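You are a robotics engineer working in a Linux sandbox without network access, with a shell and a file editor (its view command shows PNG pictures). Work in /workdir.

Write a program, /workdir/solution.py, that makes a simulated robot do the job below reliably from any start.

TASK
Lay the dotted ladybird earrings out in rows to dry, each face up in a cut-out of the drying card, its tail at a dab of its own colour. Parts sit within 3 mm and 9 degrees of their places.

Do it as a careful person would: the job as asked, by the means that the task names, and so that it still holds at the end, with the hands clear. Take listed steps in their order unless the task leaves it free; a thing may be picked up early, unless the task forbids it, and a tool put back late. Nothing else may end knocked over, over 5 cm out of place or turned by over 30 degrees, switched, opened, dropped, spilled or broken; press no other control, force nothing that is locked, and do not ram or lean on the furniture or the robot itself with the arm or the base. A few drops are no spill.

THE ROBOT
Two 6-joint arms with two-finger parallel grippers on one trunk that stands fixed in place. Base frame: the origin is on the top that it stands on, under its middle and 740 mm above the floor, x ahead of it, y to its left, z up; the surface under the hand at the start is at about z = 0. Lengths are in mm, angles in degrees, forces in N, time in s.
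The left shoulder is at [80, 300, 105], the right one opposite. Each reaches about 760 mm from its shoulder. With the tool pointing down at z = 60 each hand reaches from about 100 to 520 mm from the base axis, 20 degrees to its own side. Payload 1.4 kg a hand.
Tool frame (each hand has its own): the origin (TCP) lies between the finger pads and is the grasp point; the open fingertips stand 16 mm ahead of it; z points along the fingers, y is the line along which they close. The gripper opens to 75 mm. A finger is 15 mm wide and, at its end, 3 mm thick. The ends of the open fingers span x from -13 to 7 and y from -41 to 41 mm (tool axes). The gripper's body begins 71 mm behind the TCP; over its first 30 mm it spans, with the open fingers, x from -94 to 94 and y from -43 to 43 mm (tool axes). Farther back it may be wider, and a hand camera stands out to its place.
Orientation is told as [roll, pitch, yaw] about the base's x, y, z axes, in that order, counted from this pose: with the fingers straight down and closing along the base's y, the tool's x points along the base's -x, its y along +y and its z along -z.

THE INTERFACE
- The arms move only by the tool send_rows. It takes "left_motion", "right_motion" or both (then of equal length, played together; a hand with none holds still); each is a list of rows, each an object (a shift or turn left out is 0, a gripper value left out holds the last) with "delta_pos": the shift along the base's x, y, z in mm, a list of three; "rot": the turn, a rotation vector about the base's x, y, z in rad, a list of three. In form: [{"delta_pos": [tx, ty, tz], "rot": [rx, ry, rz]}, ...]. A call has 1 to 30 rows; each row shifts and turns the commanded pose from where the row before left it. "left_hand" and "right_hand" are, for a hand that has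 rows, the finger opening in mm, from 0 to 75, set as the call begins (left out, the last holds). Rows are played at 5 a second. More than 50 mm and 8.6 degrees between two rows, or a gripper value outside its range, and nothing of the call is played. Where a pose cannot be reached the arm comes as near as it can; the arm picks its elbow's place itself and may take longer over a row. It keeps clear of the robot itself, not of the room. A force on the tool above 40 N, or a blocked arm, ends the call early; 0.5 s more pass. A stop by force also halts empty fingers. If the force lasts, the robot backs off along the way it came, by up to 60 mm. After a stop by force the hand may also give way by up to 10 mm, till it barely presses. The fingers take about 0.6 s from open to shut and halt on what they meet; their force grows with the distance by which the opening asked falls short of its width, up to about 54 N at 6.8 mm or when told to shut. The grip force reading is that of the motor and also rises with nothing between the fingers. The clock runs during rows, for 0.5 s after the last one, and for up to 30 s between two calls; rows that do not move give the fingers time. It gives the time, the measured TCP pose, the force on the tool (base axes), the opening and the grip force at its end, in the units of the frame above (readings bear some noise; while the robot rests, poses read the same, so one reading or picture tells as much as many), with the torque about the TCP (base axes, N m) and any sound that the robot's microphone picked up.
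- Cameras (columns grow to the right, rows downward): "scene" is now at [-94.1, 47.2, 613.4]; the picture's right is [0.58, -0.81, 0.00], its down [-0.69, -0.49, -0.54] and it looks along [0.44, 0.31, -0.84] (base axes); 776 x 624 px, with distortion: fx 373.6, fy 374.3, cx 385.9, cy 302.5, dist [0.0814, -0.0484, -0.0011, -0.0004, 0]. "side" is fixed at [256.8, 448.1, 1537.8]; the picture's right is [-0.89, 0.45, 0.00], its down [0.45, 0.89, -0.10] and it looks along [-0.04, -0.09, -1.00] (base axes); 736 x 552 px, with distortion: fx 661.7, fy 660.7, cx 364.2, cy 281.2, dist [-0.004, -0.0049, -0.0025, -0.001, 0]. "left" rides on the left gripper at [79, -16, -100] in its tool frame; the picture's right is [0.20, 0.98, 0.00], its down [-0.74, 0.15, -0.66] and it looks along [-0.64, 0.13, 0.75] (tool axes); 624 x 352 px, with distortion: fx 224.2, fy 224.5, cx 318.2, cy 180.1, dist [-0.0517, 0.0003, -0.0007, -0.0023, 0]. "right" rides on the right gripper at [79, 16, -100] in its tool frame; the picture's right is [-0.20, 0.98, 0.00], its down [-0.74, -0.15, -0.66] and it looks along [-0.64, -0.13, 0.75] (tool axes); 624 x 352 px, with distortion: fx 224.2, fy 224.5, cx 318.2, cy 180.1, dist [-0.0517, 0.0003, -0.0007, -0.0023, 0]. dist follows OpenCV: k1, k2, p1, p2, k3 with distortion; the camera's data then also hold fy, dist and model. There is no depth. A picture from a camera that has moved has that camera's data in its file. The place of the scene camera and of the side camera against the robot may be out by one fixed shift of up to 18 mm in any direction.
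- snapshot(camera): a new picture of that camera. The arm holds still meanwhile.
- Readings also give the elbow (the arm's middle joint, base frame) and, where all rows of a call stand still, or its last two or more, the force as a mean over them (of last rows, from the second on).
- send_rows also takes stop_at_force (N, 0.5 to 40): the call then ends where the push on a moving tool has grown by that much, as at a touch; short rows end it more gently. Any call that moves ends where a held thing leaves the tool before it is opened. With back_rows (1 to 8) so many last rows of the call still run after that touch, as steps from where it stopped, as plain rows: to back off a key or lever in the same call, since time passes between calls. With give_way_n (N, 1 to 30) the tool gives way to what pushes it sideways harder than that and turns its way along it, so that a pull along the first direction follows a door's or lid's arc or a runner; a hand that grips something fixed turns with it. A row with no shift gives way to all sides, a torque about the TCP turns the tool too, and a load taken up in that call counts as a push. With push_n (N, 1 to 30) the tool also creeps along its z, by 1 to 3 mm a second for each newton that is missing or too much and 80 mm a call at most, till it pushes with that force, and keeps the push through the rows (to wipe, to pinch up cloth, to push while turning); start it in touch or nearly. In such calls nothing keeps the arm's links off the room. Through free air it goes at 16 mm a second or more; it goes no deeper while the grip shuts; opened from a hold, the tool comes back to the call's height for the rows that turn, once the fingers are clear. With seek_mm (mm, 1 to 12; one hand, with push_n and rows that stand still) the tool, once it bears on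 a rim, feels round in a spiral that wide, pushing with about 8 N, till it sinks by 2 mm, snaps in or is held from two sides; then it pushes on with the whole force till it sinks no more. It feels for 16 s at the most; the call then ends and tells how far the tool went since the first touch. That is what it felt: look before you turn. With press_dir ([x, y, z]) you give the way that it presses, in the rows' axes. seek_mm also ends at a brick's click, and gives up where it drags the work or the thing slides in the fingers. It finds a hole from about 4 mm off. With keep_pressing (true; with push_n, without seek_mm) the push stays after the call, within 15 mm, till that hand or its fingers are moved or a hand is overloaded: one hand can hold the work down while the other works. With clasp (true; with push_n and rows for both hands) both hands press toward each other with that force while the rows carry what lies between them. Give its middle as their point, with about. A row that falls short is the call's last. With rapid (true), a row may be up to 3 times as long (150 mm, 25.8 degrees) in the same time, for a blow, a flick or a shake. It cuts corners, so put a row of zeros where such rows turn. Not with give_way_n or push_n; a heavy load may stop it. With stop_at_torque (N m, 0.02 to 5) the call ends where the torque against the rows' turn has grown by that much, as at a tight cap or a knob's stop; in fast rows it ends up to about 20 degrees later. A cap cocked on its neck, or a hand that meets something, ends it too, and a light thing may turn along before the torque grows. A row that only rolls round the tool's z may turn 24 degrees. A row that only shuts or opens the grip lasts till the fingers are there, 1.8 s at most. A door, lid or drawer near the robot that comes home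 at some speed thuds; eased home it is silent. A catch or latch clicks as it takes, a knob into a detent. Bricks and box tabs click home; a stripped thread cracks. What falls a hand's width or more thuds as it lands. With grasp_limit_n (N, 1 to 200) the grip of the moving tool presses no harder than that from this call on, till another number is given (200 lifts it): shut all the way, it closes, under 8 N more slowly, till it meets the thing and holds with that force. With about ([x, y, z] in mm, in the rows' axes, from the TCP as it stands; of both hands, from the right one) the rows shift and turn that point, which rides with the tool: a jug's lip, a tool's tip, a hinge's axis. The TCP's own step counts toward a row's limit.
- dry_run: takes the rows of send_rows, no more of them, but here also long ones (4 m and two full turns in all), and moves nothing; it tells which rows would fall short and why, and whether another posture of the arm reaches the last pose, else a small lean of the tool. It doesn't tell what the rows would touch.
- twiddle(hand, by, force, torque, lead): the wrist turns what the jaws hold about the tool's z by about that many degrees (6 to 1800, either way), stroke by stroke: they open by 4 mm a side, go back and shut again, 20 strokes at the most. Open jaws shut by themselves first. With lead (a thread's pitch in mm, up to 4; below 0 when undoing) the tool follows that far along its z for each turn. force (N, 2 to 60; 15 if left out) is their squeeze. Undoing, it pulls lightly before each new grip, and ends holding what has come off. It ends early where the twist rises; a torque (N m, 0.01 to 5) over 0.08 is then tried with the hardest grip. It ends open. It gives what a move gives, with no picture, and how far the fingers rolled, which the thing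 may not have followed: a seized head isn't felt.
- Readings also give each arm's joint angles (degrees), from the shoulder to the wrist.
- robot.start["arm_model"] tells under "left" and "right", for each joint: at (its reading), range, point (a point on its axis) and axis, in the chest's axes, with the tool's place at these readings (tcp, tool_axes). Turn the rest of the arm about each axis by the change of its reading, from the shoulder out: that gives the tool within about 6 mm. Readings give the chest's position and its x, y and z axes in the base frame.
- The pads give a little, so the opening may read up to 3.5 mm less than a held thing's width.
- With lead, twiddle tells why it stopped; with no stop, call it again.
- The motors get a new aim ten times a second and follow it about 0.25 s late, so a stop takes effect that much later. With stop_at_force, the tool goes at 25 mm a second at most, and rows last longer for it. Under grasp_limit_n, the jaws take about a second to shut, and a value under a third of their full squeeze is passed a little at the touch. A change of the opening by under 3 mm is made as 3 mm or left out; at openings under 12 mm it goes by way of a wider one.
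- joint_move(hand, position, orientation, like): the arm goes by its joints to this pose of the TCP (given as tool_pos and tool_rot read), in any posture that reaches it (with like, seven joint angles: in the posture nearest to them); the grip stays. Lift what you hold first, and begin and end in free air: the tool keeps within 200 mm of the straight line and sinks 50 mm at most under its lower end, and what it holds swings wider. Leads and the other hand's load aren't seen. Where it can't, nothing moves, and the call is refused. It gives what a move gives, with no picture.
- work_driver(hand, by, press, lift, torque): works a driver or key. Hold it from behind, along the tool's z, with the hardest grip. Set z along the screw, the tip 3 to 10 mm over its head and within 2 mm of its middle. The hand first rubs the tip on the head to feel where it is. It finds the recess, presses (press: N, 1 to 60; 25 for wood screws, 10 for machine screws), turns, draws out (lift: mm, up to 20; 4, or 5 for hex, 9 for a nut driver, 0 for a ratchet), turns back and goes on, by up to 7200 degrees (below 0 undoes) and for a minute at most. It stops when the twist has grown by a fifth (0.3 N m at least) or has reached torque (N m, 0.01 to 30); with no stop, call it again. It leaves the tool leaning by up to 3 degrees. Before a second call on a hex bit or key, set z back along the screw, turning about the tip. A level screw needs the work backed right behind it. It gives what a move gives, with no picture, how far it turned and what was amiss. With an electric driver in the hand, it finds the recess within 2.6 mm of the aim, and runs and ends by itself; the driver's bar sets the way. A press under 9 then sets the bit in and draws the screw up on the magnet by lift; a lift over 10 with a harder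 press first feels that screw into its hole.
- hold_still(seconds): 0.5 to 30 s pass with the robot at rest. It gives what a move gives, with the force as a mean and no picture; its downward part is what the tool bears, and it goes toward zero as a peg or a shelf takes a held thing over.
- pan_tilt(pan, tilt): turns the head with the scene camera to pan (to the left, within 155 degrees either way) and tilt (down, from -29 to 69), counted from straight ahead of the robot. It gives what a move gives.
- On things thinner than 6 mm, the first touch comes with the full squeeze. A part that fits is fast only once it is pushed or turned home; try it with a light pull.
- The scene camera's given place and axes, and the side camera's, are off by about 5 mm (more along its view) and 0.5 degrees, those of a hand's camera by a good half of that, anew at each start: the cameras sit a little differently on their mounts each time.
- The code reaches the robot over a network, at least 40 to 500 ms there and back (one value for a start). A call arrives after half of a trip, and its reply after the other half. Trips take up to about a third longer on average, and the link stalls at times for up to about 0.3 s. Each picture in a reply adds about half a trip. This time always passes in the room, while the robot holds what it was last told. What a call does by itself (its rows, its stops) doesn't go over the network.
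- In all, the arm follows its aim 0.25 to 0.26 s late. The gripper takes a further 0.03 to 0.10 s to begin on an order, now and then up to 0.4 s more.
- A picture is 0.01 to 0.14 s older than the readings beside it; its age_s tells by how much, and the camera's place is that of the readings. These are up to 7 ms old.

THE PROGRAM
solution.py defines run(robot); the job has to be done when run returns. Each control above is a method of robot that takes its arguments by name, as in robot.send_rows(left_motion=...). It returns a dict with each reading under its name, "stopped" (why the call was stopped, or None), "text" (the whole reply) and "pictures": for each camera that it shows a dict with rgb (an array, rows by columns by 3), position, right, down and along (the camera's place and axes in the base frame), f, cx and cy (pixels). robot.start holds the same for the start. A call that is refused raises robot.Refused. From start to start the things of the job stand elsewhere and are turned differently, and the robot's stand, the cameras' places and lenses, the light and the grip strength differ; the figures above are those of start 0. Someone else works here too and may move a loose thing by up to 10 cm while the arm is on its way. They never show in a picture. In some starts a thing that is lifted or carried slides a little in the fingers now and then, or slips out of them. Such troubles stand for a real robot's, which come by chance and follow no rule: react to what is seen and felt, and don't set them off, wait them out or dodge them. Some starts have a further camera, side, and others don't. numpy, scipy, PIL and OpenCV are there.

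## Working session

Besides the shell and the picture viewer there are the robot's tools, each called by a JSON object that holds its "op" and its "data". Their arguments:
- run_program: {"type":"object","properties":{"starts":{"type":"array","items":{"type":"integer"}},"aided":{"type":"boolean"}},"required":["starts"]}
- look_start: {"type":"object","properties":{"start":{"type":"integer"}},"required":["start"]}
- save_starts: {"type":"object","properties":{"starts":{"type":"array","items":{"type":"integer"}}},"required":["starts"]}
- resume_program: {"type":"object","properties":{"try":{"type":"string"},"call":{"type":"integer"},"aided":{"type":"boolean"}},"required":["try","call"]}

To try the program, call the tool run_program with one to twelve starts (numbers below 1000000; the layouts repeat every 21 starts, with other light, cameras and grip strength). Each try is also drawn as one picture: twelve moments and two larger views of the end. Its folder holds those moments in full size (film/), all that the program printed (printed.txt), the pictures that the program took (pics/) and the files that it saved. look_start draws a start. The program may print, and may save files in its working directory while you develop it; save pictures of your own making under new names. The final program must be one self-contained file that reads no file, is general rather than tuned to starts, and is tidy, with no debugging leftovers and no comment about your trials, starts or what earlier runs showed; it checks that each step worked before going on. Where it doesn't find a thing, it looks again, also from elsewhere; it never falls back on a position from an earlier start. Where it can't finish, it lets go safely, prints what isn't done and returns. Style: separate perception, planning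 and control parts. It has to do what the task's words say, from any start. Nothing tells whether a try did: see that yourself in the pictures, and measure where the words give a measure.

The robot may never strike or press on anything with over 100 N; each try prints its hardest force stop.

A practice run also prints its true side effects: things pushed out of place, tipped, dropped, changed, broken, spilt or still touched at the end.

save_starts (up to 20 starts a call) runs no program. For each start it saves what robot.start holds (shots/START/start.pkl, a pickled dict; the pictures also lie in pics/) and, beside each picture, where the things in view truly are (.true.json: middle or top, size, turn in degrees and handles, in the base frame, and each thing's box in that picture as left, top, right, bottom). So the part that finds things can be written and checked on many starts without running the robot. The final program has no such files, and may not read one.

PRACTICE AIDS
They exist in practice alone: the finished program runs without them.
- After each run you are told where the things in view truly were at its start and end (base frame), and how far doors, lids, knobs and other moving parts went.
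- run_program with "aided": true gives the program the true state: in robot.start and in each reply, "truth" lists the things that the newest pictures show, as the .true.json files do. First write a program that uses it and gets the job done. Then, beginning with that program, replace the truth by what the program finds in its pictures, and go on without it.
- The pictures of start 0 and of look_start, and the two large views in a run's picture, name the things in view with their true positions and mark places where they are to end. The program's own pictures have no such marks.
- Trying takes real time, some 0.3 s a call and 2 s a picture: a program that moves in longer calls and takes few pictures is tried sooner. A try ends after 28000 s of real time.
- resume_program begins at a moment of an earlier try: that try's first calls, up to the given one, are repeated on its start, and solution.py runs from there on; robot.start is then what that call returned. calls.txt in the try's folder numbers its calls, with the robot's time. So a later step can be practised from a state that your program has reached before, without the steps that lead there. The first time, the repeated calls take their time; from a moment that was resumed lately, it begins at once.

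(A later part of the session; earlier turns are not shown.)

```bash
cd /workdir; cat src/45_scene* src/60_control*
```

```text
# ======================================================================================
# Perception: what is known of the scene
# ======================================================================================

SEATS = pose(place=SLOT_TAILS + (12.15, 0.0, -SLOT_DEPTH))
SEAT_PLAY = np.array([2.0, 2.0, rad(4)])
NECK = np.array([14.0, 0.0, HOOK_HEIGHT])
NECK_PLAY = 0.85              # the neck lies higher than this where the hook rests on the card's top


@dataclass(eq=False)
class Earring:
    """An earring that isn't seated yet."""
    place: np.ndarray
    colour: int
    checked: bool = False     # whether a hand's camera has shown how it lies
    handled: int = 0


class Scene:
    """The card, the earrings and the room, kept up to date from pictures."""

    def __init__(self):
        self.card = self.room = self.unseen = None
        self.head = HeadModel()
        self.votes = np.zeros((len(DABS), len(COLOURS)))
        self.filled = np.zeros(len(DABS), bool)
        self.sightings = [[] for _ in DABS]   # for each cut-out: slopes of sight, and where the neck seemed to lie
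        self.loose, self.false_spots, self.neutrals = [], [], {}

    @property
    def dabs(self):
        return np.where(self.votes.any(1), self.votes.argmax(1), -1)

    @property
    def seated(self):
        return self.card @ SEATS[self.filled]

    def open_slots(self, colour):
        return np.flatnonzero((self.dabs == colour) & ~self.filled)

    def from_card(self, points):
        return to_box(apply(inverse(self.card), np.atleast_2d(points))[..., :2], CARD_HALF)

    def resting(self, m):
        """The level pose on the table or on the card below this pose."""
        return levelled(m, CARD_TOP if self.from_card(m[:3, 3])[0] < 0 else 0.0)

    def others(self, earring=None):
        """The poses of all known earrings but this one."""
        return np.array([other.place for other in self.loose if other is not earring]
                        + list(self.seated)).reshape(-1, 4, 4)

    def count_dabs(self, picture, seen):
        read = read_dabs(picture, seen)
        shown = np.flatnonzero((read >= 0) & ~self.filled)
        self.votes[shown, read[shown]] += 1

    def balance(self, picture, camera):
        """Set the picture's neutral colour from the bare table in it, else from the camera's last picture."""
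        colour = table_colour(picture, self.card)
        if colour is not None:
            self.neutrals[camera] = colour
        picture.neutral = self.neutrals.get(camera, picture.neutral)

    def find_card(self, pictures):
        """Search scene pictures of the whole table for the card; returns whether it was found."""
        rough = search_card(pictures, (280.0, 0.0), (220.0, 620.0), rad(np.arange(0, 360, 4)))
        fits = [(settle_card(with_domes(picture, rough @ SEATS[self.filled]), inverse(picture.pose) @ rough, self.dabs),
                 picture) for picture in pictures]
        fits = sorted(((fit, picture) for fit, picture in fits if fit and fit.count > 120 and fit.share > 0.5),
                      key=lambda entry: -entry[0].count)
        if not fits:
            return False
        fit, picture = fits[0]
        if self.card is None:
            self.head.calibrate([(each.read_pose, other.seen) for other, each in fits
                                 if apart(each.pose @ other.seen, picture.pose @ fit.seen) < 30])
        card = levelled(self.head.camera(picture.read_pose) @ fit.seen, CARD_TOP)
        if self.card is None or not same_place(card, self.card):
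            self.card = card
        self.count_dabs(picture, fit.seen)
        return True

    def survey(self, pictures, extra):
        """Map the room and list the earrings from scene pictures; the extra ones only add earrings."""
        for picture in [*pictures, *extra]:
            picture.pose = self.head.camera(picture.read_pose)
        tops = [TopView(group, TABLE_MIDDLE, TABLE_HALF, 2.5, 3.0) for group in (pictures, extra) if group]
        spots = [spot for top in tops for spot in find_spots(top) if lies_on_table(top, spot[0])]
        eye = np.mean([each.pose[:3, 3] for each in pictures], 0)
        self.room = Room(tops[0], eye, self.card, [place for place, _ in spots])
        self.unseen = ~np.any([ndimage.binary_erosion(top.valid, iterations=4) for top in tops], 0)
        self.add_spots(spots)

    def add_spots(self, spots):
        """List the spots on the table that no known earring accounts for."""
        for place, colour in spots:
            here = flat_pose(*place[:2], 0.0)
            listed = np.array([*self.others(), *self.false_spots]).reshape(-1, 4, 4)
            if self.room.is_table(place) and self.from_card(place)[0] > 4 and np.all(apart(listed, here) > 20):
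                self.loose.append(Earring(here, int(colour)))

    def trusted(self, picture, fit):
        return (fit is not None and fit.count > 70 and fit.share > 0.5
                and dab_votes(picture, fit.seen, self.dabs) >= 2)

    def sight_card(self, picture, search):
        """The card's pose in the frame of a hand's camera whose own pose is only roughly known, or None."""
        card = self.card
        if search:
            card = search_card([picture], card[:2, 3], (60.0, 60.0), yaw_of(card) + rad(np.arange(-10, 11, 2)))
        fit = settle_card(with_domes(picture, self.seated), inverse(picture.pose) @ card, self.dabs)
        if not self.trusted(picture, fit) or fit.count < 130:
            return None
        self.count_dabs(picture, fit.seen)
        return fit.seen

    def track_card(self, picture, held=None):
        """The card's pose as a hand's picture shows it near its last place; None if it isn't there."""
        picture = with_domes(picture, [*self.seated] + ([] if held is None else [held]))
        seen = inverse(picture.pose) @ self.card
        fit = fit_card(picture, seen, (8, 6, 4, 2.5, 2))
        if not self.trusted(picture, fit):
            fit = settle_card(picture, seen, self.dabs)
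            if not self.trusted(picture, fit):
                return None
        self.card = levelled(picture.pose @ fit.seen, CARD_TOP)
        return picture.pose @ fit.seen

    def unlisted(self, picture, middle, spare=None):
        """Yield the fits of the earrings in a hand's picture that aren't listed, or are the spare one;
        those nearest to middle, a pose, come first."""
        top = TopView([picture], middle[:2, 3], (140.0, 140.0), 2.0, middle[2, 3] + 5)
        known = [*self.others(spare), *self.card @ pose(place=DABS)]
        guesses = [(self.resting(pose(place=place)), colour) for place, colour in find_spots(top)
                   if self.room.is_table(place) and apart(np.array(known), pose(place=place)).min() > 9]
        if spare is not None:
            guesses.append((spare.place, spare.colour))
        for guess, colour in sorted(guesses, key=lambda entry: apart(entry[0], middle))[:8]:
            fit = fit_lying(picture, guess, colour, 6)
            if fit and np.all(apart(self.others(spare), picture.pose @ fit.seen) > 12):
                yield fit

    def find_earring(self, picture, earring):
        """Bring an earring's pose up to date from a hand's picture; returns whether it was found."""
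        earring.checked = False
        for fit in self.unlisted(picture, earring.place, earring):
            place = self.resting(picture.pose @ fit.seen)
            if fit.colour == earring.colour or apart(place, earring.place) < 15:
                earring.place, earring.colour, earring.checked = place, fit.colour, True
                break
        return earring.checked

    def scan(self, picture, place):
        """List the earrings that a hand's picture shows round a place."""
        for fit in self.unlisted(picture, self.resting(pose(place=place))):
            self.loose.append(Earring(self.resting(picture.pose @ fit.seen), fit.colour))

    def reopen(self, slot):
        """Count a cut-out as open, and have it looked at for what may lie there."""
        self.filled[slot] = False
        self.loose.append(Earring(self.resting(self.card @ SEATS[slot]), self.dabs[slot]))

    def slot_under(self, earring):
        """The open cut-out of its colour in or on which an earring lies, or None."""
        return next((slot for slot in self.open_slots(earring.colour)
                     if apart(self.card @ SEATS[slot], earring.place) < 8), None)

    def is_seated(self, picture, card, slot):
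        """Whether a picture, which shows the card at this pose, and the earlier ones of a cut-out
        show an earring lying right down in it."""
        seat = card @ SEATS[slot]
        fit = fit_lying(picture, seat, self.dabs[slot], 4, rad(np.arange(-10, 11, 5)))
        if fit is None:
            return False
        camera = inverse(seat) @ picture.pose
        lying, slope = camera @ fit.seen, sight_slope(camera, NECK)
        if np.all(np.abs(slope) < (0.9, 0.45)):
            self.sightings[slot].append(np.r_[slope, apply(lying, NECK[None])[0, :2]])
        return np.all(np.abs(pose_step(lying)[[0, 1, 5]]) < SEAT_PLAY) and self.parallax(slot)[1] < NECK_PLAY

    def parallax(self, slot):
        """How unlike the views of a cut-out have been, and how far above its floor they put the earring's neck."""
        sightings = np.reshape(self.sightings[slot] or np.zeros(4), (-1, 4))
        slopes, places = np.split(sightings - sightings.mean(0), 2, 1)
        spread = np.linalg.norm(slopes)
        return spread, (slopes * places).sum() / max(spread, 0.3) ** 2

    def new_slope(self, slot):
        """A slope of sight along a cut-out, from the end that it has been seen from least."""
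        return self.card[:2, 0] * (-0.45 if sum(each[0] for each in self.sightings[slot]) > 0 else 0.45)


def same_place(a, b, shift=8.0, turn=rad(2.5)):
    return apart(a, b) < shift and abs(wrapped(yaw_of(a) - yaw_of(b))) < turn


def fit_held(picture, mount, held, colour):
    """Refine a held earring's pose in the tool frame; None if it doesn't show there."""
    seen = inverse(mount) @ held
    fit = EarringView(picture, seen, colour).refine(seen, (3, 1, 0, 0, 0, rad(8)))
    return mount @ fit.seen if fit.sound else None


# ======================================================================================
# Control
# ======================================================================================

class Setback(Exception):
    """A step didn't work out."""


class Unreachable(Setback):
    """A move was left out, as the arm can't make it."""


class Halted(Setback):
    """A move ended early."""


class Blocked(Halted):
    """A move ended early on meeting something or on losing what was held."""


class Arm:
    """Moves one arm to true poses, making up for the friction in its joints.

    A joint follows its command only once that is ahead by more than its lag; with the command
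    midway between the two lags it rests without creeping.
    """

    LAG = rad(np.array([[-0.68, -1.6, -1.05, -0.78, -0.8, -0.62], [0.68, 1.05, 1.05, 0.78, 0.8, 0.62]]))
    PULSE_GAIN = np.array([0.85, 0.9, 0.95, 0.42, 0.48, 0.48])
    PULSE_SCATTER = rad(np.array([0.12, 0.2, 0.2, 0.1, 0.06, 0.09]))
    ROW_SHIFT, ROW_TURN, CALL_ROWS = 45.0, rad(8), 30

    def __init__(self, robot, hand):
        self.robot, self.hand = robot, hand
        self.model = ArmModel(robot.start, hand)
        self.kinematics = self.model.kinematics
        self.lag = self.LAG.copy()
        self.parked = self.calibrated = False
        self.held = None                      # the pose, in the tool frame, of the earring in the fingers
        self.refused = []                     # the postures that dry runs have refused
        self.note(robot.start)
        self.command = self.read

    def note(self, reply):
        self.read = self.kinematics.joints(read_tool(reply, self.hand))
        self.opening = reply[self.hand + "_opening"]

    @property
    def links(self):
        return self.model.links(self.read, self.command)

    @property
    def tool(self):
        return self.model.tool(self.links)

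    def look(self):
        """A picture from the hand's camera, with its true pose."""
        picture = Picture(self.robot.snapshot(camera=self.hand)["pictures"][self.hand])
        self.read = self.kinematics.joints(picture.read_pose @ inverse(self.model.read_mount))
        picture.pose = self.tool @ self.model.mount
        picture.hidden = hand_cover(self.model.mount, self.opening)
        return picture

    def rows(self, commands):
        """The rows that lead from the last command through these."""
        tools = self.kinematics.tool(np.vstack([self.command, commands]))
        return [{"delta_pos": (b - a)[:3, 3].tolist(), "rot": pose_step(b @ inverse(a))[3:].tolist()}
                for a, b in zip(tools, tools[1:])]

    def subdivided(self, commands):
        """These joint commands, within the joints' ranges and with more between those too far apart for a row."""
        steps, last = [], self.command
        for command in np.clip(commands, self.kinematics.low + rad(0.5), self.kinematics.high - rad(0.5)):
            ends = self.kinematics.tool(np.array([last, command]))
            step = pose_step(inverse(ends[0]) @ ends[1])
            count = int(max(np.linalg.norm(step[:3]) / self.ROW_SHIFT, np.linalg.norm(step[3:]) / self.ROW_TURN)) + 1
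            steps += list(np.linspace(last, command, count + 1)[1:])
            last = command
        return np.array(steps)

    def rehearse(self, commands):
        commands = commands[np.unique(np.linspace(0, len(commands) - 1, self.CALL_ROWS).round().astype(int))]
        reply = self.robot.dry_run(**{self.hand + "_motion": self.rows(commands)})
        short = re.search(r"would fall short\D*(\d+)", reply["text"])
        if short:
            self.refused.append(commands[:max(int(short[1]), 1)][-1])
            raise Unreachable("the arm would fall short")

    def play(self, commands, opening=None, rehearse=False):
        """Send the rows for these joint commands, after a dry run if asked."""
        if not np.isfinite(commands).all():
            raise Unreachable("the pose is out of reach")
        fingers = {} if opening is None else {self.hand + "_hand": float(opening)}
        commands = self.subdivided(commands)
        if rehearse:
            self.rehearse(commands)
        for part in np.split(commands, range(self.CALL_ROWS, len(commands), self.CALL_ROWS)):
            reply = self.robot.send_rows(**{self.hand + "_motion": self.rows(part)}, **fingers)
            self.command = part[-1]
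            self.note(reply)
            if reply["stopped"] or "out of reach" in reply["text"]:
                self.command = self.read
                raise Blocked(reply["stopped"]) if reply["stopped"] else Halted("the arm fell short")

    def follow(self, path, opening=None, rehearse=False):
        """Go through these link angles, one a row, and come to rest at the last."""
        start, middle = self.links, self.lag.mean(0)
        steps = np.diff(np.vstack([start, path]), axis=0)
        ways = np.where(np.abs(steps) > rad(0.01), np.sign(steps), 0)
        commands = path + middle + ways * (self.lag[1] - middle)
        self.play([*commands, *[commands[-1]] * 3, path[-1] + middle], opening, rehearse)
        self.learn(ways[-1], self.links - path[-1], 0.25)

    def glide(self, links, opening=None):
        """Turn all joints evenly to these link angles."""
        self.follow(evenly(self.kinematics, np.linspace(self.links, links, 40)), opening)

    def slide(self, tool, rehearse=False):
        """Go along a straight line to a true tool pose, slowly enough for the wrist to keep up."""
        start = self.tool
        way = pose_step(inverse(start) @ tool)
        count = int(max(np.linalg.norm(way[:3]) / 4, np.linalg.norm(way[3:]) / rad(2))) + 1
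        self.follow(self.model.solve(start @ step_pose(np.arange(1, count + 1)[:, None] / count * way)),
                    rehearse=rehearse)

    def swing(self, joints):
        """Go by the joints to a posture that lies in the arm's own plane, straight ahead."""
        tool = self.kinematics.tool(joints)
        turn = Rotation.from_matrix(tool[:3, :3] @ TOOL_DOWN).as_euler("xyz", degrees=True)
        shoulder, elbow, pitch = np.degrees(joints[1:4]).tolist()
        self.robot.joint_move(hand=self.hand, position=tool[:3, 3].tolist(), orientation=turn.tolist(),
                              like=[0.0, shoulder, 0.0, elbow, pitch, 90.0, 0.0])
        self.command = self.read = joints

    def park(self):
        """From HOME, raise the arm out of the scene camera's view of the table."""
        self.glide(UPRIGHT)
        self.swing(PARK)
        self.parked = True

    def unpark(self):
        self.swing(UPRIGHT)
        self.parked = False
        self.glide(HOME)

    def pulse(self, step):
        """Move the links by a small step, with one row beyond their lags."""
        start, middle = self.links, self.lag.mean(0)
        lag, half = self.lag[1] - middle, np.abs(step) / self.PULSE_GAIN / 2
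        height = np.sign(step) * (lag + half + np.sqrt(half * (half + 2 * lag)))
        self.play([start + middle + height] + [start + middle + step] * 2)
        self.learn(np.sign(step), (self.links - start - step) / self.PULSE_GAIN, 0.2)

    def learn(self, ways, overshoot, rate):
        """Adjust the lags of the joints that moved by how far they overshot."""
        for side, way in enumerate((-1, 1)):
            lag = self.lag[side] - rate * (ways == way) * np.clip(overshoot, -rad(0.8), rad(0.8))
            self.lag[side] = np.clip(lag, self.LAG[side] - rad(0.5), self.LAG[side] + rad(0.5))

    def miss(self, links, grip, goal):
        """The shift and turn, in the goal's axes, by which the frame grip of the tool misses its goal."""
        return pose_step(inverse(goal) @ self.model.tool(links) @ grip)

    def fine_step(self, grip, goal, tolerance):
        """The step of those joints that promise to bring the miss down farthest.

        Height weighs extra, or a miss in it just beyond the tolerance would never be worth a step.
        """
        trials = self.links + np.vstack([np.zeros(6), 1e-4 * np.eye(6)])
        misses = self.miss(trials, grip, goal) / tolerance * (1, 1, 1.45, 1, 1, 1)
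        effects = (misses[1:] - misses[0]).T / 1e-4
        scatter = ((effects * self.PULSE_SCATTER) ** 2).sum(0)
        best = (np.inf, None)
        for code in range(1, 64):
            used = (code >> np.arange(6)) & 1 > 0
            step = np.zeros(6)
            step[used] = np.linalg.lstsq(effects[:, used], -misses[0], rcond=None)[0]
            cost = ((misses[0] + effects @ step) ** 2).sum() + scatter[used].sum()
            best = min(best, (cost, step), key=lambda entry: entry[0])
        return best[1] * min(1.0, rad(2.5) / max(np.abs(best[1]).max(), 1e-9))

    def settle(self, aim, tolerance, tries):
        """Pulse a frame of the tool to its goal, both as aim gives them; returns the last miss in
        units of the tolerance, which is eased for the later tries."""
        for attempt in range(tries + 1):
            grip, goal = aim()
            miss = np.abs(self.miss(self.links, grip, goal) / tolerance).max()
            if miss <= max(1.0, 0.5 + attempt / tries) or attempt == tries:
                return miss
            self.pulse(self.fine_step(grip, goal, tolerance))

    def touch_down(self, tool, press=4.0, tries=4):
        """Sink straight to a true tool pose and on, until the fingertips rest on something."""
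        lag = self.lag.copy()
        for _ in range(tries):
            tool = raised(tool, -press)
            try:
                self.slide(tool)
            except Blocked:
                return
            self.lag = lag.copy()
            if self.tool[2, 3] - tool[2, 3] > 0.6 * press:
                self.play([self.links + lag.mean(0)] * 2)
                return
        raise Setback("nothing to rest the fingers on")

    def scrape(self, shift, press=1.0):
        """Draw the fingertips along what they rest on."""
        lag = self.lag.copy()
        self.slide(pose(place=(*shift, -press)) @ self.tool)
        self.lag = lag

    def set_fingers(self, opening):
        self.play([self.command] * 3, opening)
```

```bash
cd /workdir; cat src/50_plan*
```

```text
# ======================================================================================
# Planning
# ======================================================================================

WIDE_OPEN, OPEN = 75.0, 30.0
HOVER, DROP = 36.0, SLOT_DEPTH + 2.0
HOME, UPRIGHT, PARK = rad(np.array([(0, -20, 110, 82, 0, 0), (0, -36, 88, 10, 0, 0), (0, -50, 58, 10, 0, 0)]))
LOOP = np.array([23.5, 0.0, 0.0])
BARRED = 1000.0               # the cost from which a posture may not be used


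def grasp_pose(turn, pitch):
    """The tool in an earring's frame, with the lowest part of the fingertips beside the body's middle."""
    turn, pitch = np.broadcast_arrays(turn, pitch)
    axes = axis_turn(2, turn) @ axis_turn(1, pitch) @ TOOL_DOWN
    along = -4.5 * np.clip(pitch / rad(15), -1, 1)
    anchor = TIP + along[..., None] * (1, 0, 0)
    height = (6.2 - np.abs(along)) * np.abs(np.sin(pitch))
    return pose(axes, height[..., None] * (0, 0, 1) - (axes @ anchor[..., None])[..., 0])


def grasp_choices():
    """All grasps of the body, what each costs to pick with, and what more to seat with.

    Midway between across and lengthwise, the oval body would be squeezed out of the fingers.
    """
    end, skew, pitch = (grid.ravel() for grid in np.meshgrid(
        (0, 180), (0, 13, -13, 26, -26, 39, -39, 66, -66, 78, -78, 90), (0, 10, -10, 20, -20, 29, -29, 33, -38, -45)))
    askew = np.minimum((skew / 22) ** 2, 3.5 + ((90 - np.abs(skew)) / 22) ** 2)
    picking = askew + (pitch / 20) ** 2 + np.sqrt(askew) * np.abs(pitch) / 27
    seating = (skew / 16) ** 2 + (np.minimum(pitch, 0) / 13) ** 2 + (np.maximum(pitch, 0) / 30) ** 2
    return grasp_pose(rad(end + skew), rad(pitch)), picking, np.where((np.abs(skew) < 45) & (pitch > -30), seating, np.inf)


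def loop_choices():
    """All ways to stand the shut fingertips in the hook's loop, what each costs, and where it puts the wrist."""
    turn, pitch, lean = (grid.ravel() for grid in np.meshgrid(
        np.arange(0, 360, 15), (0, 10, 20, 29, 33), (0, 10, -10, 20, -20, 30, -30)))
    axes = pose(axis_turn(2, rad(turn)) @ axis_turn(1, rad(pitch)) @ axis_turn(0, rad(lean)) @ TOOL_DOWN)
    ends = apply(axes, TIP + np.mgrid[-6.2:6:25j, -3:3:13j, 0:1].reshape(3, -1).T)
    below_wire = ends[..., 2:] < ends[..., 2:].min(1, keepdims=True) + 2 * HOOK_HEIGHT
    least, most = np.where(below_wire, ends, np.inf).min(1), np.where(below_wire, ends, -np.inf).max(1)
    grips = pose(place=LOOP - np.c_[(least + most)[:, :2] / 2, least[:, 2]]) @ axes
    length, width, _ = (most - least).T
    costs = (lean / 14) ** 2 + (np.maximum(width - 6, 0) / 0.7) ** 2 + (np.maximum(length - 7, 0) / 3) ** 2
    usable = costs < 7
    return grips[usable], costs[usable], apply(grips[usable], -WRIST_TO_TCP[None])[:, 0] - LOOP


GRASPS, PICK_COSTS, SEAT_COSTS = grasp_choices()
LOOP_GRIPS, LOOP_COSTS, LOOP_WRISTS = loop_choices()
EARRING_SPHERES = np.array([(-1.5, 0, 0, 10), (2.5, 0, 0, 10), (18, 0, -3, 6), (27, 0, -3, 6)], float)


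def nearness(clearance, least, ample, scale):
    """A cost that starts below the ample clearance and bars what is below the least."""
    return (np.maximum(ample - clearance, 0) / scale) ** 2 + BARRED * (clearance < least)


def evenly(kinematics, path):
    """A dense path thinned out to one posture a row, slower toward its ends."""
    tools = kinematics.tool(path)
    steps = pose_step(inverse(tools[:-1]) @ tools[1:])
    rows = np.max([np.linalg.norm(steps[:, :3], axis=1) / 34, np.linalg.norm(steps[:, 3:], axis=1) / rad(6.5),
                   np.abs(np.diff(path, axis=0)).max(1) / rad(6.5)], 0)
    along = np.r_[0, np.cumsum(rows + 1e-6)]
    inner = np.linspace(0, along[-1], int(along[-1]) + 2)
    stops = np.r_[0.4 * inner[1], inner[1:-1], along[-1] - 0.4 * inner[1], along[-1]]
    return np.stack([np.interp(stops, along, joint) for joint in path.T], -1)


@dataclass
class Transfer:
    """One move of an earring: into a cut-out, or to a spot on the table where it is easier to take."""
    arm: object
    grasp: np.ndarray
    cost: float
    slot: int = None
    spot: np.ndarray = None
    dragged: bool = False     # whether it is drawn along by its hook instead of being lifted


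class Planner:
    """Chooses postures and paths that keep clear of the robot, the room and the work."""

    RELAY_COST, DRAG_COST, SWITCH_COST = 4.0, 7.0, 3.0
    VIEW_SHIFTS = np.array([(x, y, 0.0) for x, ys in ((0, (0, 60, -60, 110, -110)), (45, (0, 70, -70)), (-70, (0,)))
                            for y in ys])
    VIA_LEAST = np.r_[-np.pi, 130, HOVER + CARD_TOP, rad([135, -35, -110])]
    VIA_MOST = np.r_[np.pi, 470, 220, rad([215, 35, 110])]
    VIA_SPREAD = np.r_[rad(14), 60, 35, rad([14, 12, 35])]

    def __init__(self, scene, arms):
        self.scene, self.arms = scene, arms
        self.rng = np.random.default_rng(0)
        self.failures = []

    def avoid(self, arm, links, cost=12):
        """Note a posture at which something went wrong."""
        self.failures.append((arm, links, cost))

    @staticmethod
    def bulk(arm, joints, opening):
        """Centres and radii of the spheres that fill hand, wrist and forearm, in that order."""
        _, fore, wrist, tool = arm.kinematics.frames(joints)
        parts = ((tool, hand_spheres(opening, arm.model.mount[:3, 3])), (wrist, WRIST_SPHERES), (fore, FORE_SPHERES))
        return (np.concatenate([apply(frame, spheres[:, :3]) for frame, spheres in parts], -2),
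                np.concatenate([spheres[:, 3] for _, spheres in parts]))

    def robot_clearance(self, arm, links, opening):
        """How near the arm comes to itself, the stands, the mast and the other, parked arm.

        Round the postures that dry runs have refused, it is taken to come that much nearer.
        """
        asked, links = len(links), np.vstack([links, *arm.refused])
        centres, radii = self.bulk(arm, links, opening)
        count = len(radii) - len(FORE_SPHERES) - 2
        hand = apply(inverse(arm.kinematics.frames(links)[0]), centres[:, :count])
        own = np.minimum(to_segment(hand, *UPPER_ARM[:2]) - UPPER_ARM[2],
                         np.linalg.norm(hand, axis=-1) - SHOULDER_RADIUS) - radii[:count]
        other = next(each for each in self.arms if each is not arm).kinematics
        capsules = [MAST, MAST_FOOT, *arm_capsules(other, PARK)[:4]]
        for foot in (each.kinematics.base * (1, 1, 0) for each in self.arms):
            capsules += [(foot + STAND[0], foot + STAND[1], STAND[2]), (foot + (0, 0, 104), foot + (0, 0, 106), 57.0)]
        gaps = np.min([to_segment(centres, a, b) - radius for a, b, radius in capsules], 0) - radii
        clearance, overrated = np.split(np.minimum(own.min(-1), gaps.min(-1)), [asked])
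        likeness = np.exp(-(cdist(links[:asked], links[asked:]) / rad(14)) ** 2)
        return clearance - (likeness * (overrated + 8)).max(1, initial=0)

    def work_clearance(self, centres, radii, spare):
        """How near the hand comes to the card, the earrings but the spare one, and the table."""
        bottoms = centres[..., 2] - radii
        clearance = bottoms[:, FINGERTIP_SPHERES:].min(-1) - 4
        poses, spheres = np.nonzero(bottoms < 26)
        points = centres[poses, spheres]
        gaps = to_box(apply(inverse(self.scene.card), points) + (0, 0, 20), np.r_[CARD_HALF, 20])
        gaps[(spheres < FINGERTIP_SPHERES) & (gaps > -2.5 + radii[spheres]) & (points[:, 2] > CARD_TOP)] = np.inf
        lumps = apply(self.scene.others(spare), EARRING_SPHERES[:, :3])
        for lump, radius in zip(np.moveaxis(lumps, 1, 0), EARRING_SPHERES[:, 3]):
            gaps = np.minimum(gaps, cdist(points, lump).min(-1, initial=np.inf) - radius)
        np.minimum.at(clearance, poses, gaps - radii[spheres])
        return clearance

    def risk(self, arm, links, opening=OPEN, spare=None):
        """A cost for how near these postures come to the joints' ends and to obstacles."""
        slack = arm.kinematics.slack(links)
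        risks, usable = np.full(slack.shape, np.inf), slack > rad(1.5)
        links = links[usable]
        centres, radii = self.bulk(arm, arm.model.true_joints(links), opening)
        centres = apply(arm.model.stand, centres)
        doubt = 0.0 if arm.calibrated else 25.0
        room = self.scene.room
        risks[usable] = (nearness(np.degrees(slack[usable]), 4, 10, 3)
                         + nearness(self.robot_clearance(arm, links, opening), -2, 22, 6)
                         + nearness((room.wall_clearance(centres) - radii).min(-1) - doubt, 2, 35, 7)
                         + nearness((room.clearance(centres) - radii).min(-1) - doubt, -25, 30, 9)
                         + nearness(self.work_clearance(centres, radii, spare), -np.inf, 5, 1.5))
        for failed_arm, failed, cost in self.failures:
            if failed_arm is arm:
                risks[usable] += cost * np.exp(-((links - failed) ** 2).sum(-1) / rad(14) ** 2)
        return risks

    def grasp_risk(self, arm, tools, spare):
        """The risk of coming down to these tool poses from above."""
        links = arm.model.solve(np.array([tools, raised(tools, HOVER)]))
        reach = np.linalg.norm(tools[..., :2, 3] - arm.kinematics.base[:2], axis=-1)
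        return self.risk(arm, links, OPEN, spare).max(0) + (reach / 400) ** 4

    def switch_cost(self, arm):
        return self.SWITCH_COST * (arm.parked + (not arm.calibrated))

    def pick_costs(self, earring, places):
        """For each arm, the cost of each grasp of the earring if it lay at these places."""
        return np.array([self.grasp_risk(arm, places[..., None, :, :] @ GRASPS, earring) + PICK_COSTS
                         + self.switch_cost(arm) for arm in self.arms])

    def transfer(self, earring):
        """The best next transfer that takes this earring toward a cut-out of its colour, or None."""
        picks = self.pick_costs(earring, earring.place)
        on_table = earring.place[2, 3] == 0
        drag_cost = self.DRAG_COST * (1 + earring.handled / 3)
        if on_table and picks.min() > drag_cost:
            drag = self.drag(earring, drag_cost)
            if drag.cost < min(picks.min(), BARRED):
                return drag
        slots = self.scene.open_slots(earring.colour)
        seats = raised(self.scene.card @ SEATS[slots], DROP)[:, None] @ GRASPS
        puts = [self.grasp_risk(arm, seats, earring) + SEAT_COSTS for arm in self.arms]
        options = []
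        if on_table:
            for arm, pick, put in zip(self.arms, picks, puts):
                slot, grasp = np.unravel_index(np.argmin(pick + put), put.shape)
                options.append(Transfer(arm, GRASPS[grasp], (pick + put)[slot, grasp], slot=slots[slot]))
        relay_cost = self.RELAY_COST * (1 + earring.handled)
        if all(option.cost > picks.min() + np.min(puts) + relay_cost for option in options):
            options += self.relays(earring, picks, [put.min(0) + PICK_COSTS for put in puts], relay_cost)
        return min((option for option in options if option.cost < BARRED), key=lambda o: o.cost, default=None)

    def drag(self, earring, drag_cost):
        """The best way to draw the earring along with the shut fingertips in its hook, counting the next pick.

        The wrist has to lead, or the fingertips would dig into the table.
        """
        ways = axis_turn(2, rad([-40, -20, 0, 20, 40]))[:, :, 0]
        spots = earring.place @ pose(place=40 * ways)
        cramped = self.elbow_room(apply(spots, EARRING_SPHERES[:, :3]), earring).min(1) < 6
        onward = self.pick_costs(earring, spots).min((0, 2)) + BARRED * cramped + (ways[:, 1] / 0.6) ** 2
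        trailing = ways @ LOOP_WRISTS.T < 15
        options = []
        for arm in self.arms:
            first = self.grasp_risk(arm, earring.place @ LOOP_GRIPS, earring)
            best = np.argsort(first + LOOP_COSTS + BARRED * trailing.all(0))[:40]
            risks = np.maximum(first[best], self.grasp_risk(arm, spots[:, None] @ LOOP_GRIPS[best], earring))
            total = risks + LOOP_COSTS[best] + onward[:, None] + BARRED * trailing[:, best]
            spot, grip = np.unravel_index(total.argmin(), total.shape)
            cost = total[spot, grip] + drag_cost + self.switch_cost(arm)
            options.append(Transfer(arm, LOOP_GRIPS[best[grip]], cost, spot=spots[spot], dragged=True))
        return min(options, key=lambda option: option.cost)

    def relays(self, earring, picks, puts, relay_cost):
        """For each arm, the best way to lay the earring where it can be taken for its cut-out."""
        spots = self.free_spots(earring, 40)
        carry = (apart(spots, earring.place) + apart(spots, self.scene.card)) / 400

        def costs(arm, grasp_costs):
            best = np.argsort(grasp_costs)[:4]
            best = best[grasp_costs[best] < BARRED]
            table = np.full((len(spots), len(GRASPS)), np.inf)
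            table[:, best] = self.grasp_risk(arm, spots[:, None] @ GRASPS[best], earring) + grasp_costs[best]
            return table

        onward = [costs(arm, put).min(1) for arm, put in zip(self.arms, puts)]
        options = []
        for arm, pick in zip(self.arms, picks):
            rest = np.min([cost + self.SWITCH_COST * (other is not arm) for other, cost in zip(self.arms, onward)], 0)
            total = costs(arm, pick) + (rest + carry + relay_cost)[:, None]
            if total.size:
                spot, grasp = np.unravel_index(total.argmin(), total.shape)
                options.append(Transfer(arm, GRASPS[grasp], total[spot, grasp], spot=spots[spot]))
        return options

    def from_stands(self, points):
        return np.min([to_box((points - arm.kinematics.base)[..., :2], PLATE_HALF) for arm in self.arms], 0)

    def elbow_room(self, points, earring):
        """How much bare table there is round these points, this earring aside."""
        room = self.scene.room
        others = np.linalg.norm(points[..., None, :] - self.scene.others(earring)[:, :3, 3], axis=-1)
        return np.min([self.scene.from_card(points), room.clearance(points) - 15, room.wall_clearance(points) - 40,
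                       others.min(-1, initial=np.inf) - 15, self.from_stands(points)], 0)

    def free_spots(self, earring, count):
        """Poses on roomy parts of the table, spread out from near the earring, in all turns."""
        points = np.mgrid[120:500:20, -700:700:20, 0:1].reshape(3, -1).T.astype(float)
        points = points[~self.scene.unseen[self.scene.room.top.cells(points)]]
        room = self.elbow_room(points, earring)
        points = points[room > min(50, np.percentile(room, 97))]
        ends = np.array([earring.place[:3, 3], self.scene.card[:3, 3]])
        chosen = []
        for point in points[np.argsort(cdist(points, ends) @ (1.0, 0.7))]:
            if len(chosen) < count and all(np.linalg.norm(point - other) > 50 for other in chosen):
                chosen.append(point)
        x, y, _ = np.array(chosen).T[..., None]
        return flat_pose(x, y, rad(np.arange(0, 360, 24))).reshape(-1, 4, 4)

    def resting_spot(self, arm, earring, held):
        """The best place nearby to put a held earring down."""
        spots = self.free_spots(earring, 25)
        costs = self.grasp_risk(arm, spots @ inverse(held), earring) + apart(spots, arm.tool) / 100
        return spots[costs.argmin()]

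    def in_sight(self, arm, cameras, points):
        """Which of the points the arm's camera has well in view from these poses."""
        seen = apply(inverse(cameras), points)
        clear = (np.abs(seen[..., :2]) < seen[..., 2:] * (1.15, 0.62)).all(-1)
        clear[clear] = ~hand_cover(arm.model.mount, OPEN, 3.0)(seen[clear])
        lines = points + np.multiply.outer(np.linspace(0.05, 1, 10), cameras[..., None, :3, 3] - points)
        for base in (each.kinematics.base for each in self.arms):
            clear &= to_segment(lines, base * (1, 1, 0), base).min(0) > SHOULDER_RADIUS + 6
        return clear

    def view(self, arm, place, heights, slope=None):
        """The cost, the tool pose and the risk of this arm's best view of a place from one of these heights,
        near this slope of sight if one is given."""
        turn, pitch, height, shift = (grid.ravel() for grid in np.meshgrid(
            rad(np.arange(0, 360, 20)), rad([-30, -15, 0, 15, 30]), heights, np.arange(len(self.VIEW_SHIFTS))))
        shift = self.VIEW_SHIFTS[shift]
        tools = flat_pose(*place[:2], turn, place[2] + height) @ pose(place=shift) @ grasp_pose(0.0, pitch)
        links, cameras = arm.model.solve(tools), tools @ arm.model.mount
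        links[~self.in_sight(arm, cameras, place[None] + DOME_MIDDLE)[:, 0]] = np.nan
        risks = self.risk(arm, links)
        costs = (risks + ((pitch - rad(8)) / rad(22)) ** 2 + np.abs(height - heights[0]) / 25
                 + (shift ** 2).sum(1) / 50 ** 2
                 + 0.5 * np.nan_to_num(np.abs(links - (HOME if arm.parked else arm.links)).max(1))
                 + np.linalg.norm(place[:2] - arm.kinematics.base[:2]) / 100 + self.switch_cost(arm))
        if slope is not None:
            costs += (((sight_slope(cameras, place) - slope) / 0.17) ** 2).sum(1)
        return costs.min(), tools[costs.argmin()], risks[costs.argmin()]

    def remoteness(self, points):
        """The distance from the nearest arm, counted longer for an arm that isn't at work."""
        return np.min([np.linalg.norm((points - arm.kinematics.base)[..., :2], axis=-1) + 100 * self.switch_cost(arm)
                       for arm in self.arms], 0)

    def urgency(self, earring):
        """A rank for which earring to go on with: those already looked at, then the near ones."""
        place = earring.place[:3, 3]
        return earring.handled > 3, not earring.checked, self.scene.from_card(place)[0] > 340, self.remoteness(place)

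    def lookouts(self):
        """Points to search with a hand's camera: those that the scene camera can't see, and all."""
        room = self.scene.room
        points = room.top.points[::6, ::6].reshape(-1, 3) * (1, 1, 0)
        reach = cdist(points, [arm.kinematics.base * (1, 1, 0) for arm in self.arms]).min(1)
        from_card = self.scene.from_card(points)
        points = points[room.is_table(points) & (self.from_stands(points) > 8) & (reach > 62) & (reach < 560)
                        & (to_segment(points, *MAST_FOOT[:2]) > MAST_FOOT[2] + 25) & (from_card > 8) & (from_card < 400)]
        return points[self.scene.unseen[room.top.cells(points)]], points

    def next_lookout(self, points):
        return points[np.argmin(self.remoteness(points) + self.scene.from_card(points))]

    def card_views(self, arm, count):
        """Safe tool poses, as unlike as can be, from which the hand's camera sees the card well."""
        size, card = 3000, self.scene.card
        turns = axis_turn(2, self.rng.uniform(-np.pi, np.pi, size))
        leans = step_pose(np.c_[np.zeros((size, 3)), self.rng.uniform(-1, 1, (size, 2)) * rad(22), np.zeros(size)])
        places = card[:3, 3] + np.c_[self.rng.normal(0, 110, (size, 2)), self.rng.uniform(70, 125, size)]
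        tools = pose(turns, places) @ leans @ pose(TOOL_DOWN)
        links = arm.model.solve(tools)
        edges = apply(inverse(tools @ arm.model.mount) @ card, EDGE_POINTS[::8])
        shown = (np.abs(edges[..., :2]) < edges[..., 2:] * (1.3, 0.72)).all(-1)
        sight = (shown * np.minimum(220 / np.linalg.norm(edges, axis=-1), 1) ** 2).mean(1)
        costs = self.risk(arm, links, WIDE_OPEN) + 12 * np.maximum(0.6 - sight, 0)
        pool = np.argsort(costs)[:max(4 * count, int((costs < 1).sum()))]
        pool = pool[costs[pool] < BARRED]
        chosen = list(pool[:1])
        while 0 < len(chosen) < count:
            chosen.append(pool[cdist(links[pool], links[chosen]).min(1).argmax()])
        return tools[sorted(chosen, key=lambda index: links[index, 5])]

    def route(self, arm, goal, opening, least_rounds):
        """Link angles, one a row, along a clear way to the goal links; None if none is found."""
        kinematics = arm.kinematics
        ends = np.array([arm.links, goal])
        first, last = kinematics.stance(ends)
        end_risks = self.risk(arm, ends, opening)
        if not end_risks[1] < BARRED:
            return None
        allowed = np.interp(np.arange(1, 31), (0, 8, 22, 30), (min(end_risks[0], 2 * BARRED), 0, 0, end_risks[1]))
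        allowed[:4] = min(end_risks[0], 2 * BARRED)

        def paths_by(vias, count):
            corners = np.concatenate([np.tile(first, (len(vias), 1, 1)), vias, np.tile(last, (len(vias), 1, 1))], 1)
            stances = np.linspace(corners[:, :-1], corners[:, 1:], count + 1, axis=2)[:, :, 1:]
            return kinematics.posture(stances.reshape(len(vias), -1, 6))

        def judge(vias):
            paths = paths_by(vias, 10)
            risks = self.risk(arm, paths, opening)
            excess = np.maximum(risks - allowed, 0).max(1)
            length = np.nan_to_num(np.linalg.norm(np.diff(paths, axis=1) * (2, 2, 2, 1, 1, 0.7), axis=-1)).sum(1)
            height = (arm.held is not None) * vias[..., 2].max(1) / 20
            return excess, excess + 2 * np.minimum(risks, BARRED).mean(1) + length + height

        best = np.linspace(first, last, 4)[1:3].clip(self.VIA_LEAST, self.VIA_MOST)
        (excess,), (cost,) = judge(best[None])
        spread = self.VIA_SPREAD
        for rounds in range(7):
            if excess < 1 and rounds >= least_rounds:
                break
            noise = 0.7 * (self.rng.normal(size=(70, 2, 6)) + self.rng.normal(size=(70, 1, 6)))
            vias = (best + spread * noise).clip(self.VIA_LEAST, self.VIA_MOST)
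            excesses, costs = judge(vias)
            if costs.min() < cost:
                best, excess, cost = vias[costs.argmin()], excesses[costs.argmin()], costs.min()
            if cost < BARRED:
                spread = 0.7 * spread
        if not excess < 25:
            return None
        return evenly(kinematics, np.vstack([arm.links, paths_by(best[None], 40)[0]]))
```

```bash
cd /workdir; cat src/70_job*
```

```text
# ======================================================================================
# The job
# ======================================================================================

class Job:
    """Takes the earrings to the card colour by colour, checking each step."""

    HEAD_POSES = ((50, 58), (0, 60), (-50, 58))
    VIEW_HEIGHTS = ((45.0, 80.0, 130.0), (120.0, 80.0, 170.0))
    PICK_TOLERANCE = np.r_[1.5, 1.5, 3.0, rad([2, 2, 2.5])]
    SEAT_TOLERANCE = np.r_[0.4, 0.4, 1.5, rad([2.5, 2.5, 1.0])]
    DRIFT = pose(place=(0.45, 0.0, 0.0))      # of an earring from the fingers to its rest, in the tool frame
    RELEASE = pose(place=(-0.3, 0.0, DROP))   # from a seat; a round tail slides in, but a hook would catch
    MOST_TURNS, MOST_HANDLINGS = 150, 10

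    def __init__(self, robot):
        self.robot = robot
        self.arms = [Arm(robot, hand) for hand in ("left", "right")]
        self.scene = Scene()
        self.planner = Planner(self.scene, self.arms)
        self.turns = 0

    # ---- looking -----------------------------------------------------------------------

    def scene_picture(self, data):
        picture = Picture(data)
        picture.pose = self.scene.head.camera(picture.read_pose)
        capsules = [MAST] + [capsule for arm in self.arms for capsule in arm_capsules(arm.kinematics, arm.links)]
        picture.hidden = robot_cover(picture.pose, capsules, [arm.kinematics.base for arm in self.arms])
        self.scene.balance(picture, "scene")
        return picture

    def look_round(self):
        """Scene pictures of the whole table, from which the card's place is brought up to date."""
        for shift in (0, 20, -20):
            pictures = []
            for pan, tilt in self.HEAD_POSES:
                self.robot.pan_tilt(pan=pan + shift, tilt=tilt)
                pictures.append(self.scene_picture(self.robot.snapshot(camera="scene")["pictures"]["scene"]))
            if self.scene.find_card(pictures):
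                return pictures
        raise Setback("the card isn't to be seen")

    def survey(self, extra=()):
        for arm in self.arms:
            self.park(arm)
        self.scene.survey(self.look_round(), extra)

    def look(self, arm):
        picture = arm.look()
        self.scene.balance(picture, arm.hand)
        return picture

    def look_at(self, place, heights, slope=None, most_risk=BARRED):
        """Bring a hand's camera over a place; returns that arm and its picture."""
        (_, tool, risk), arm = min(((self.planner.view(arm, place, heights, slope), arm) for arm in self.arms),
                                   key=lambda entry: entry[0][0])
        if not risk < most_risk:
            raise Unreachable("there is no safe view of that place")
        if arm.parked or not arm.calibrated:
            self.use(arm)
            tool = self.planner.view(arm, place, heights, slope)[1]
        self.go(arm, tool)
        return arm, self.look(arm)

    def inspect(self, earring):
        """See how an earring lies, and strike it off the list if it is seated or isn't there."""
        for heights in self.VIEW_HEIGHTS:
            _, picture = self.look_at(earring.place[:3, 3], heights)
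            slot = self.scene.slot_under(earring)
            if slot is not None and self.scene.is_seated(picture, self.card_in(picture), slot):
                self.scene.loose.remove(earring)
                self.scene.filled[slot] = True
                return
            if self.scene.find_earring(picture, earring):
                return
        self.scene.loose.remove(earring)
        self.scene.false_spots.append(earring.place)
        self.scene.scan(picture, earring.place[:3, 3])

    def card_in(self, picture, held=None):
        """The card's pose in a hand's picture, where it has to be near its last place."""
        before, card = self.scene.card, self.scene.track_card(picture, held)
        if card is None or not same_place(before, card):
            raise Setback("the card has been moved")
        return card

    # ---- moving ------------------------------------------------------------------------

    def reach(self, arm, links, opening):
        """Go along a clear way to these link angles."""
        for least_rounds in (0, 3, 6):
            path = self.planner.route(arm, links, opening, least_rounds)
            if path is not None:
                with suppress(Unreachable):
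                    return arm.follow(path, opening if arm.held is None else None, rehearse=True)
        self.planner.avoid(arm, links)
        raise Unreachable("no clear way was found")

    def go(self, arm, tool, opening=OPEN):
        self.reach(arm, arm.model.solve(tool), opening)

    def rise(self, arm):
        """Lift the fingertips clear of the work."""
        height = apply(arm.tool, TIP[None])[0, 2]
        if height < HOVER - 3:
            arm.slide(raised(arm.tool, HOVER + CARD_TOP / 2 - height))

    def park(self, arm):
        for tries_left in (2, 1, 0):
            try:
                if not arm.parked:
                    self.rise(arm)
                    self.reach(arm, HOME, OPEN)
                    arm.park()
            except Setback:
                self.planner.avoid(arm, arm.links)
                if not tries_left:
                    raise

    def use(self, arm):
        """Make this the working arm, with the other one out of its way."""
        if arm.parked and not all(each.parked for each in self.arms):
            self.survey()
        for _ in range(3):
            if not arm.calibrated:
                self.calibrate(arm)
        if not arm.calibrated:
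            raise Setback(f"the {arm.hand} hand's place can't be told from the card")
        if arm.parked:
            arm.unpark()

    def calibrate(self, arm):
        """Learn where a hand truly is from views of the card, which has to lie still meanwhile."""
        card, views, pictures = self.scene.card, [], []
        arm.model.adopt(ArmModel.USUAL)
        if arm.parked:
            arm.unpark()
        for tool in self.planner.card_views(arm, 11):
            try:
                self.go(arm, tool, WIDE_OPEN)
            except Unreachable:
                continue
            pictures.append(self.look(arm))
            seen = self.scene.sight_card(pictures[-1], search=len(views) < 3)
            if seen is not None:
                views.append((arm.read, arm.command, seen))
                arm.model.calibrate(views, card)
        steady = len(views) >= 6
        if steady:
            fingertips = find_fingertips(pictures, arm.model.mount, arm.opening)
            steady = np.sort(arm.model.calibrate(views, card, fingertips))[-2] < 3
        self.survey()
        arm.calibrated = steady and same_place(card, self.scene.card)

    # ---- handling ----------------------------------------------------------------------

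    def come_over(self, arm, earring, grasp):
        """Bring the fingers over an earring for this grasp; returns whether it lies as planned for."""
        planned = earring.place
        self.go(arm, raised(planned @ grasp, HOVER))
        if not self.scene.find_earring(self.look(arm), earring):
            self.planner.avoid(arm, arm.links, 3)
        return earring.checked and same_place(planned, earring.place, 10, rad(8))

    def come_down(self, arm, place, grasp):
        """Rest the fingertips at a grasp of an earring's place; returns how much higher the table is felt."""
        arm.slide(raised(place @ grasp, 4), rehearse=True)
        arm.settle(lambda: (inverse(grasp), raised(place, 4)), self.PICK_TOLERANCE, 6)
        arm.touch_down(place @ grasp)
        return arm.miss(arm.links, inverse(grasp), place)[2]

    def pick(self, arm, earring, grasp):
        """Close the fingers on the earring below them and lift it."""
        place, lead = earring.place, np.eye(4)
        for play in (3.0, 4.0):
            aim = place @ lead
            place = raised(place, self.come_down(arm, aim, grasp))
            picture = self.look(arm)
            fit = fit_lying(picture, place, earring.colour, 5, rad([-8, -4, 0, 4, 8]))
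            if fit is not None:
                place = picture.pose @ fit.seen
            elif place[2, 3] > earring.place[2, 3] + 5:
                raise Setback("the fingers don't come down beside the earring")
            if np.all(np.abs(arm.miss(arm.links, inverse(grasp), place)[:2]) < play):
                break
            lead = flat_pose(*-0.6 * arm.miss(arm.links, inverse(grasp), aim)[:2], 0.0)
            arm.slide(raised(arm.tool, 4))
        else:
            raise Setback("the fingers don't come to the earring's middle")
        held = inverse(arm.tool) @ place
        held[1, 3] = 0.0
        arm.set_fingers(0.0)
        arm.held = held
        if not 12 < arm.opening < 25:
            raise Setback("the fingers didn't close on the earring")
        arm.slide(raised(arm.tool, HOVER))
        held = fit_held(self.look(arm), arm.model.mount, arm.held, earring.colour)
        if held is not None:
            arm.held = held

    def drag(self, arm, earring, grip, spot):
        """Draw the earring below the fingers toward a spot by its hook."""
        arm.set_fingers(0.0)
        self.come_down(arm, earring.place, grip)
        arm.scrape((spot - earring.place)[:2, 3])
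        earring.place = spot
        self.rise(arm)

    def seat(self, arm, earring, slot):
        """Line the held earring up over its cut-out, let it drop in and check how it lies."""
        def aim():
            picture = self.look(arm)
            held = fit_held(picture, arm.model.mount, arm.held, earring.colour)
            if held is None or not same_place(inverse(arm.held) @ held, np.eye(4), 1.2, rad(5)):
                raise Setback("the earring has slid in the fingers")
            if not same_place(inverse(arm.held) @ held, np.eye(4), 0.75, rad(2.7)):
                arm.held = held
            return self.DRIFT @ arm.held, self.card_in(picture, arm.tool @ arm.held) @ SEATS[slot] @ self.RELEASE

        self.go(arm, raised(self.scene.card @ SEATS[slot] @ inverse(arm.held), DROP + 22))
        arm.slide(raised(aim()[1] @ inverse(arm.held), 1.0), rehearse=True)
        if arm.settle(aim, self.SEAT_TOLERANCE, 14) > 2:
            self.scene.reopen(slot)
            raise Setback("the earring doesn't come to its cut-out")
        self.let_go(arm, earring)
        self.scene.sightings[slot].clear()
        picture = self.look(arm)
        if self.scene.is_seated(picture, self.card_in(picture), slot):
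            self.scene.loose.remove(earring)
            self.scene.filled[slot] = True

    def put_down(self, arm, earring, spot):
        tool = spot @ inverse(arm.held)
        self.go(arm, raised(tool, HOVER))
        arm.slide(raised(tool, 4), rehearse=True)
        arm.touch_down(tool)
        self.let_go(arm, earring)

    def let_go(self, arm, earring):
        earring.place, earring.checked = self.scene.resting(arm.tool @ arm.held), False
        arm.held = None
        arm.set_fingers(OPEN)
        arm.slide(raised(arm.tool, HOVER))

    def handle(self, earring):
        """Take one step with this earring: look at it, or move it toward its cut-out."""
        if not earring.checked:
            return self.inspect(earring)
        transfer = self.planner.transfer(earring)
        if transfer is None:
            earring.handled = self.MOST_HANDLINGS
        elif transfer.arm.parked:
            self.use(transfer.arm)
        elif self.come_over(transfer.arm, earring, transfer.grasp):
            earring.handled, earring.checked = earring.handled + 1, False
            self.carry_out(transfer, earring)

    def carry_out(self, transfer, earring):
        if transfer.dragged:
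            return self.drag(transfer.arm, earring, transfer.grasp, transfer.spot)
        self.pick(transfer.arm, earring, transfer.grasp)
        if transfer.slot is None:
            self.put_down(transfer.arm, earring, transfer.spot)
        else:
            self.seat(transfer.arm, earring, transfer.slot)

    def empty_hand(self, arm, earring):
        """Put down what a hand holds, on a free part of the table if that can be reached."""
        for _ in range(3):
            if arm.held is None or arm.opening < 12:
                break
            with suppress(Setback):
                self.rise(arm)
                self.reach(arm, HOME, OPEN)
                self.look_round()
            try:
                self.put_down(arm, earring, self.planner.resting_spot(arm, earring, arm.held))
            except Setback:
                self.planner.avoid(arm, arm.links)
        if arm.held is not None:
            self.let_go(arm, earring)

    def attempt(self, step, *arguments, earring=None):
        """Take a step; after a setback, empty the hand and, unless a move was merely left out, look round anew."""
        try:
            step(*arguments)
        except (Setback, self.robot.Refused) as setback:
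            if earring is not None:
                earring.handled += 1
            harmless = isinstance(setback, Unreachable)
            for arm in (arm for arm in self.arms if not arm.parked):
                if not harmless:
                    self.planner.avoid(arm, arm.links, 12 if isinstance(setback, Halted) else 2)
                self.empty_hand(arm, earring)
                with suppress(Setback):
                    self.rise(arm)
            if harmless:
                return
            self.survey()
        self.turns += 1

    # ---- the whole ---------------------------------------------------------------------

    def candidates(self, colour):
        return [earring for earring in self.scene.loose
                if earring.colour == colour and earring.handled < self.MOST_HANDLINGS]

    def search(self, colour):
        """Look for a missing earring with the scene camera, then with the hands."""
        self.survey()
        for points in self.planner.lookouts():
            while len(points) and not self.candidates(colour):
                place = self.planner.next_lookout(points)
                distances = np.linalg.norm(points - place, axis=1)
                done = distances < 30
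                with suppress(Unreachable):
                    arm, picture = self.look_at(place, self.VIEW_HEIGHTS[1], most_risk=14)
                    self.scene.scan(picture, place)
                    done |= (distances < 125) & self.planner.in_sight(arm, picture.pose, points)
                points = points[~done]

    def lay_out(self, colour):
        """Fill the cut-outs of one colour."""
        searches = 0
        while self.scene.open_slots(colour).size and self.turns < self.MOST_TURNS:
            earring = min(self.candidates(colour), key=self.planner.urgency, default=None)
            seen = sum(each.checked and each.colour == colour for each in self.scene.loose)
            if earring is not None:
                self.attempt(self.handle, earring, earring=earring)
            elif searches < 2 and seen < self.scene.open_slots(colour).size:
                searches += 1
                self.attempt(self.search, colour)
            else:
                return

    def check_slots(self, due):
        """Look at the first of these filled cut-outs from a new side; strike it off, and its neighbour
        too if the side is new for that."""
        first, scene = due[0], self.scene
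        near = [slot for slot in due if apart(SEATS[slot], SEATS[first]) < 50]
        middle = (scene.card @ SEATS[near])[:, :3, 3].mean(0)
        _, picture = self.look_at(middle, self.VIEW_HEIGHTS[0], scene.new_slope(first))
        card = self.card_in(picture)
        for slot in near:
            if not scene.is_seated(picture, card, slot):
                scene.reopen(slot)
            if slot == first or not scene.filled[slot] or scene.parallax(slot)[0] > 0.4:
                due.remove(slot)

    def check_card(self):
        """Look once more at every filled cut-out."""
        due = list(np.flatnonzero(self.scene.filled))
        for _ in range(len(due) + 2):
            if due:
                self.attempt(self.check_slots, due)

    def work(self):
        first = self.scene_picture(self.robot.start["pictures"]["scene"])
        for arm in self.arms:
            arm.glide(np.r_[arm.links[0], HOME[1:]], OPEN)
            arm.glide(HOME)
            arm.park()
        self.survey([first])
        self.attempt(self.use, min(self.arms, key=lambda arm: apart(pose(place=arm.kinematics.base), self.scene.card)))
        for _ in range(3):
            for earring in self.scene.loose:
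                earring.handled = min(earring.handled, self.MOST_HANDLINGS - 4)
            for colour in range(len(COLOURS)):
                self.lay_out(colour)
            self.check_card()
            if self.scene.filled.all():
                break

    def stand_down(self):
        """Put down what a hand still holds and take the hands clear, as far as that can be done."""
        for arm in self.arms:
            with suppress(Setback, self.robot.Refused):
                if arm.held is not None:
                    self.empty_hand(arm, Earring(arm.tool @ arm.held, 0))
                self.park(arm)

    def report(self):
        missing = [COLOURS[dab] if dab >= 0 else "unknown" for dab in self.scene.dabs[~self.scene.filled]]
        if missing:
            print("Not done: no earring was seated at these dabs:", ", ".join(missing))
        else:
            print("All earrings lie in their cut-outs.")


def run(robot):
    job = Job(robot)
    try:
        job.work()
    except (Setback, robot.Refused) as trouble:
        print("Stopped early:", trouble)
    job.stand_down()
    job.report()
```

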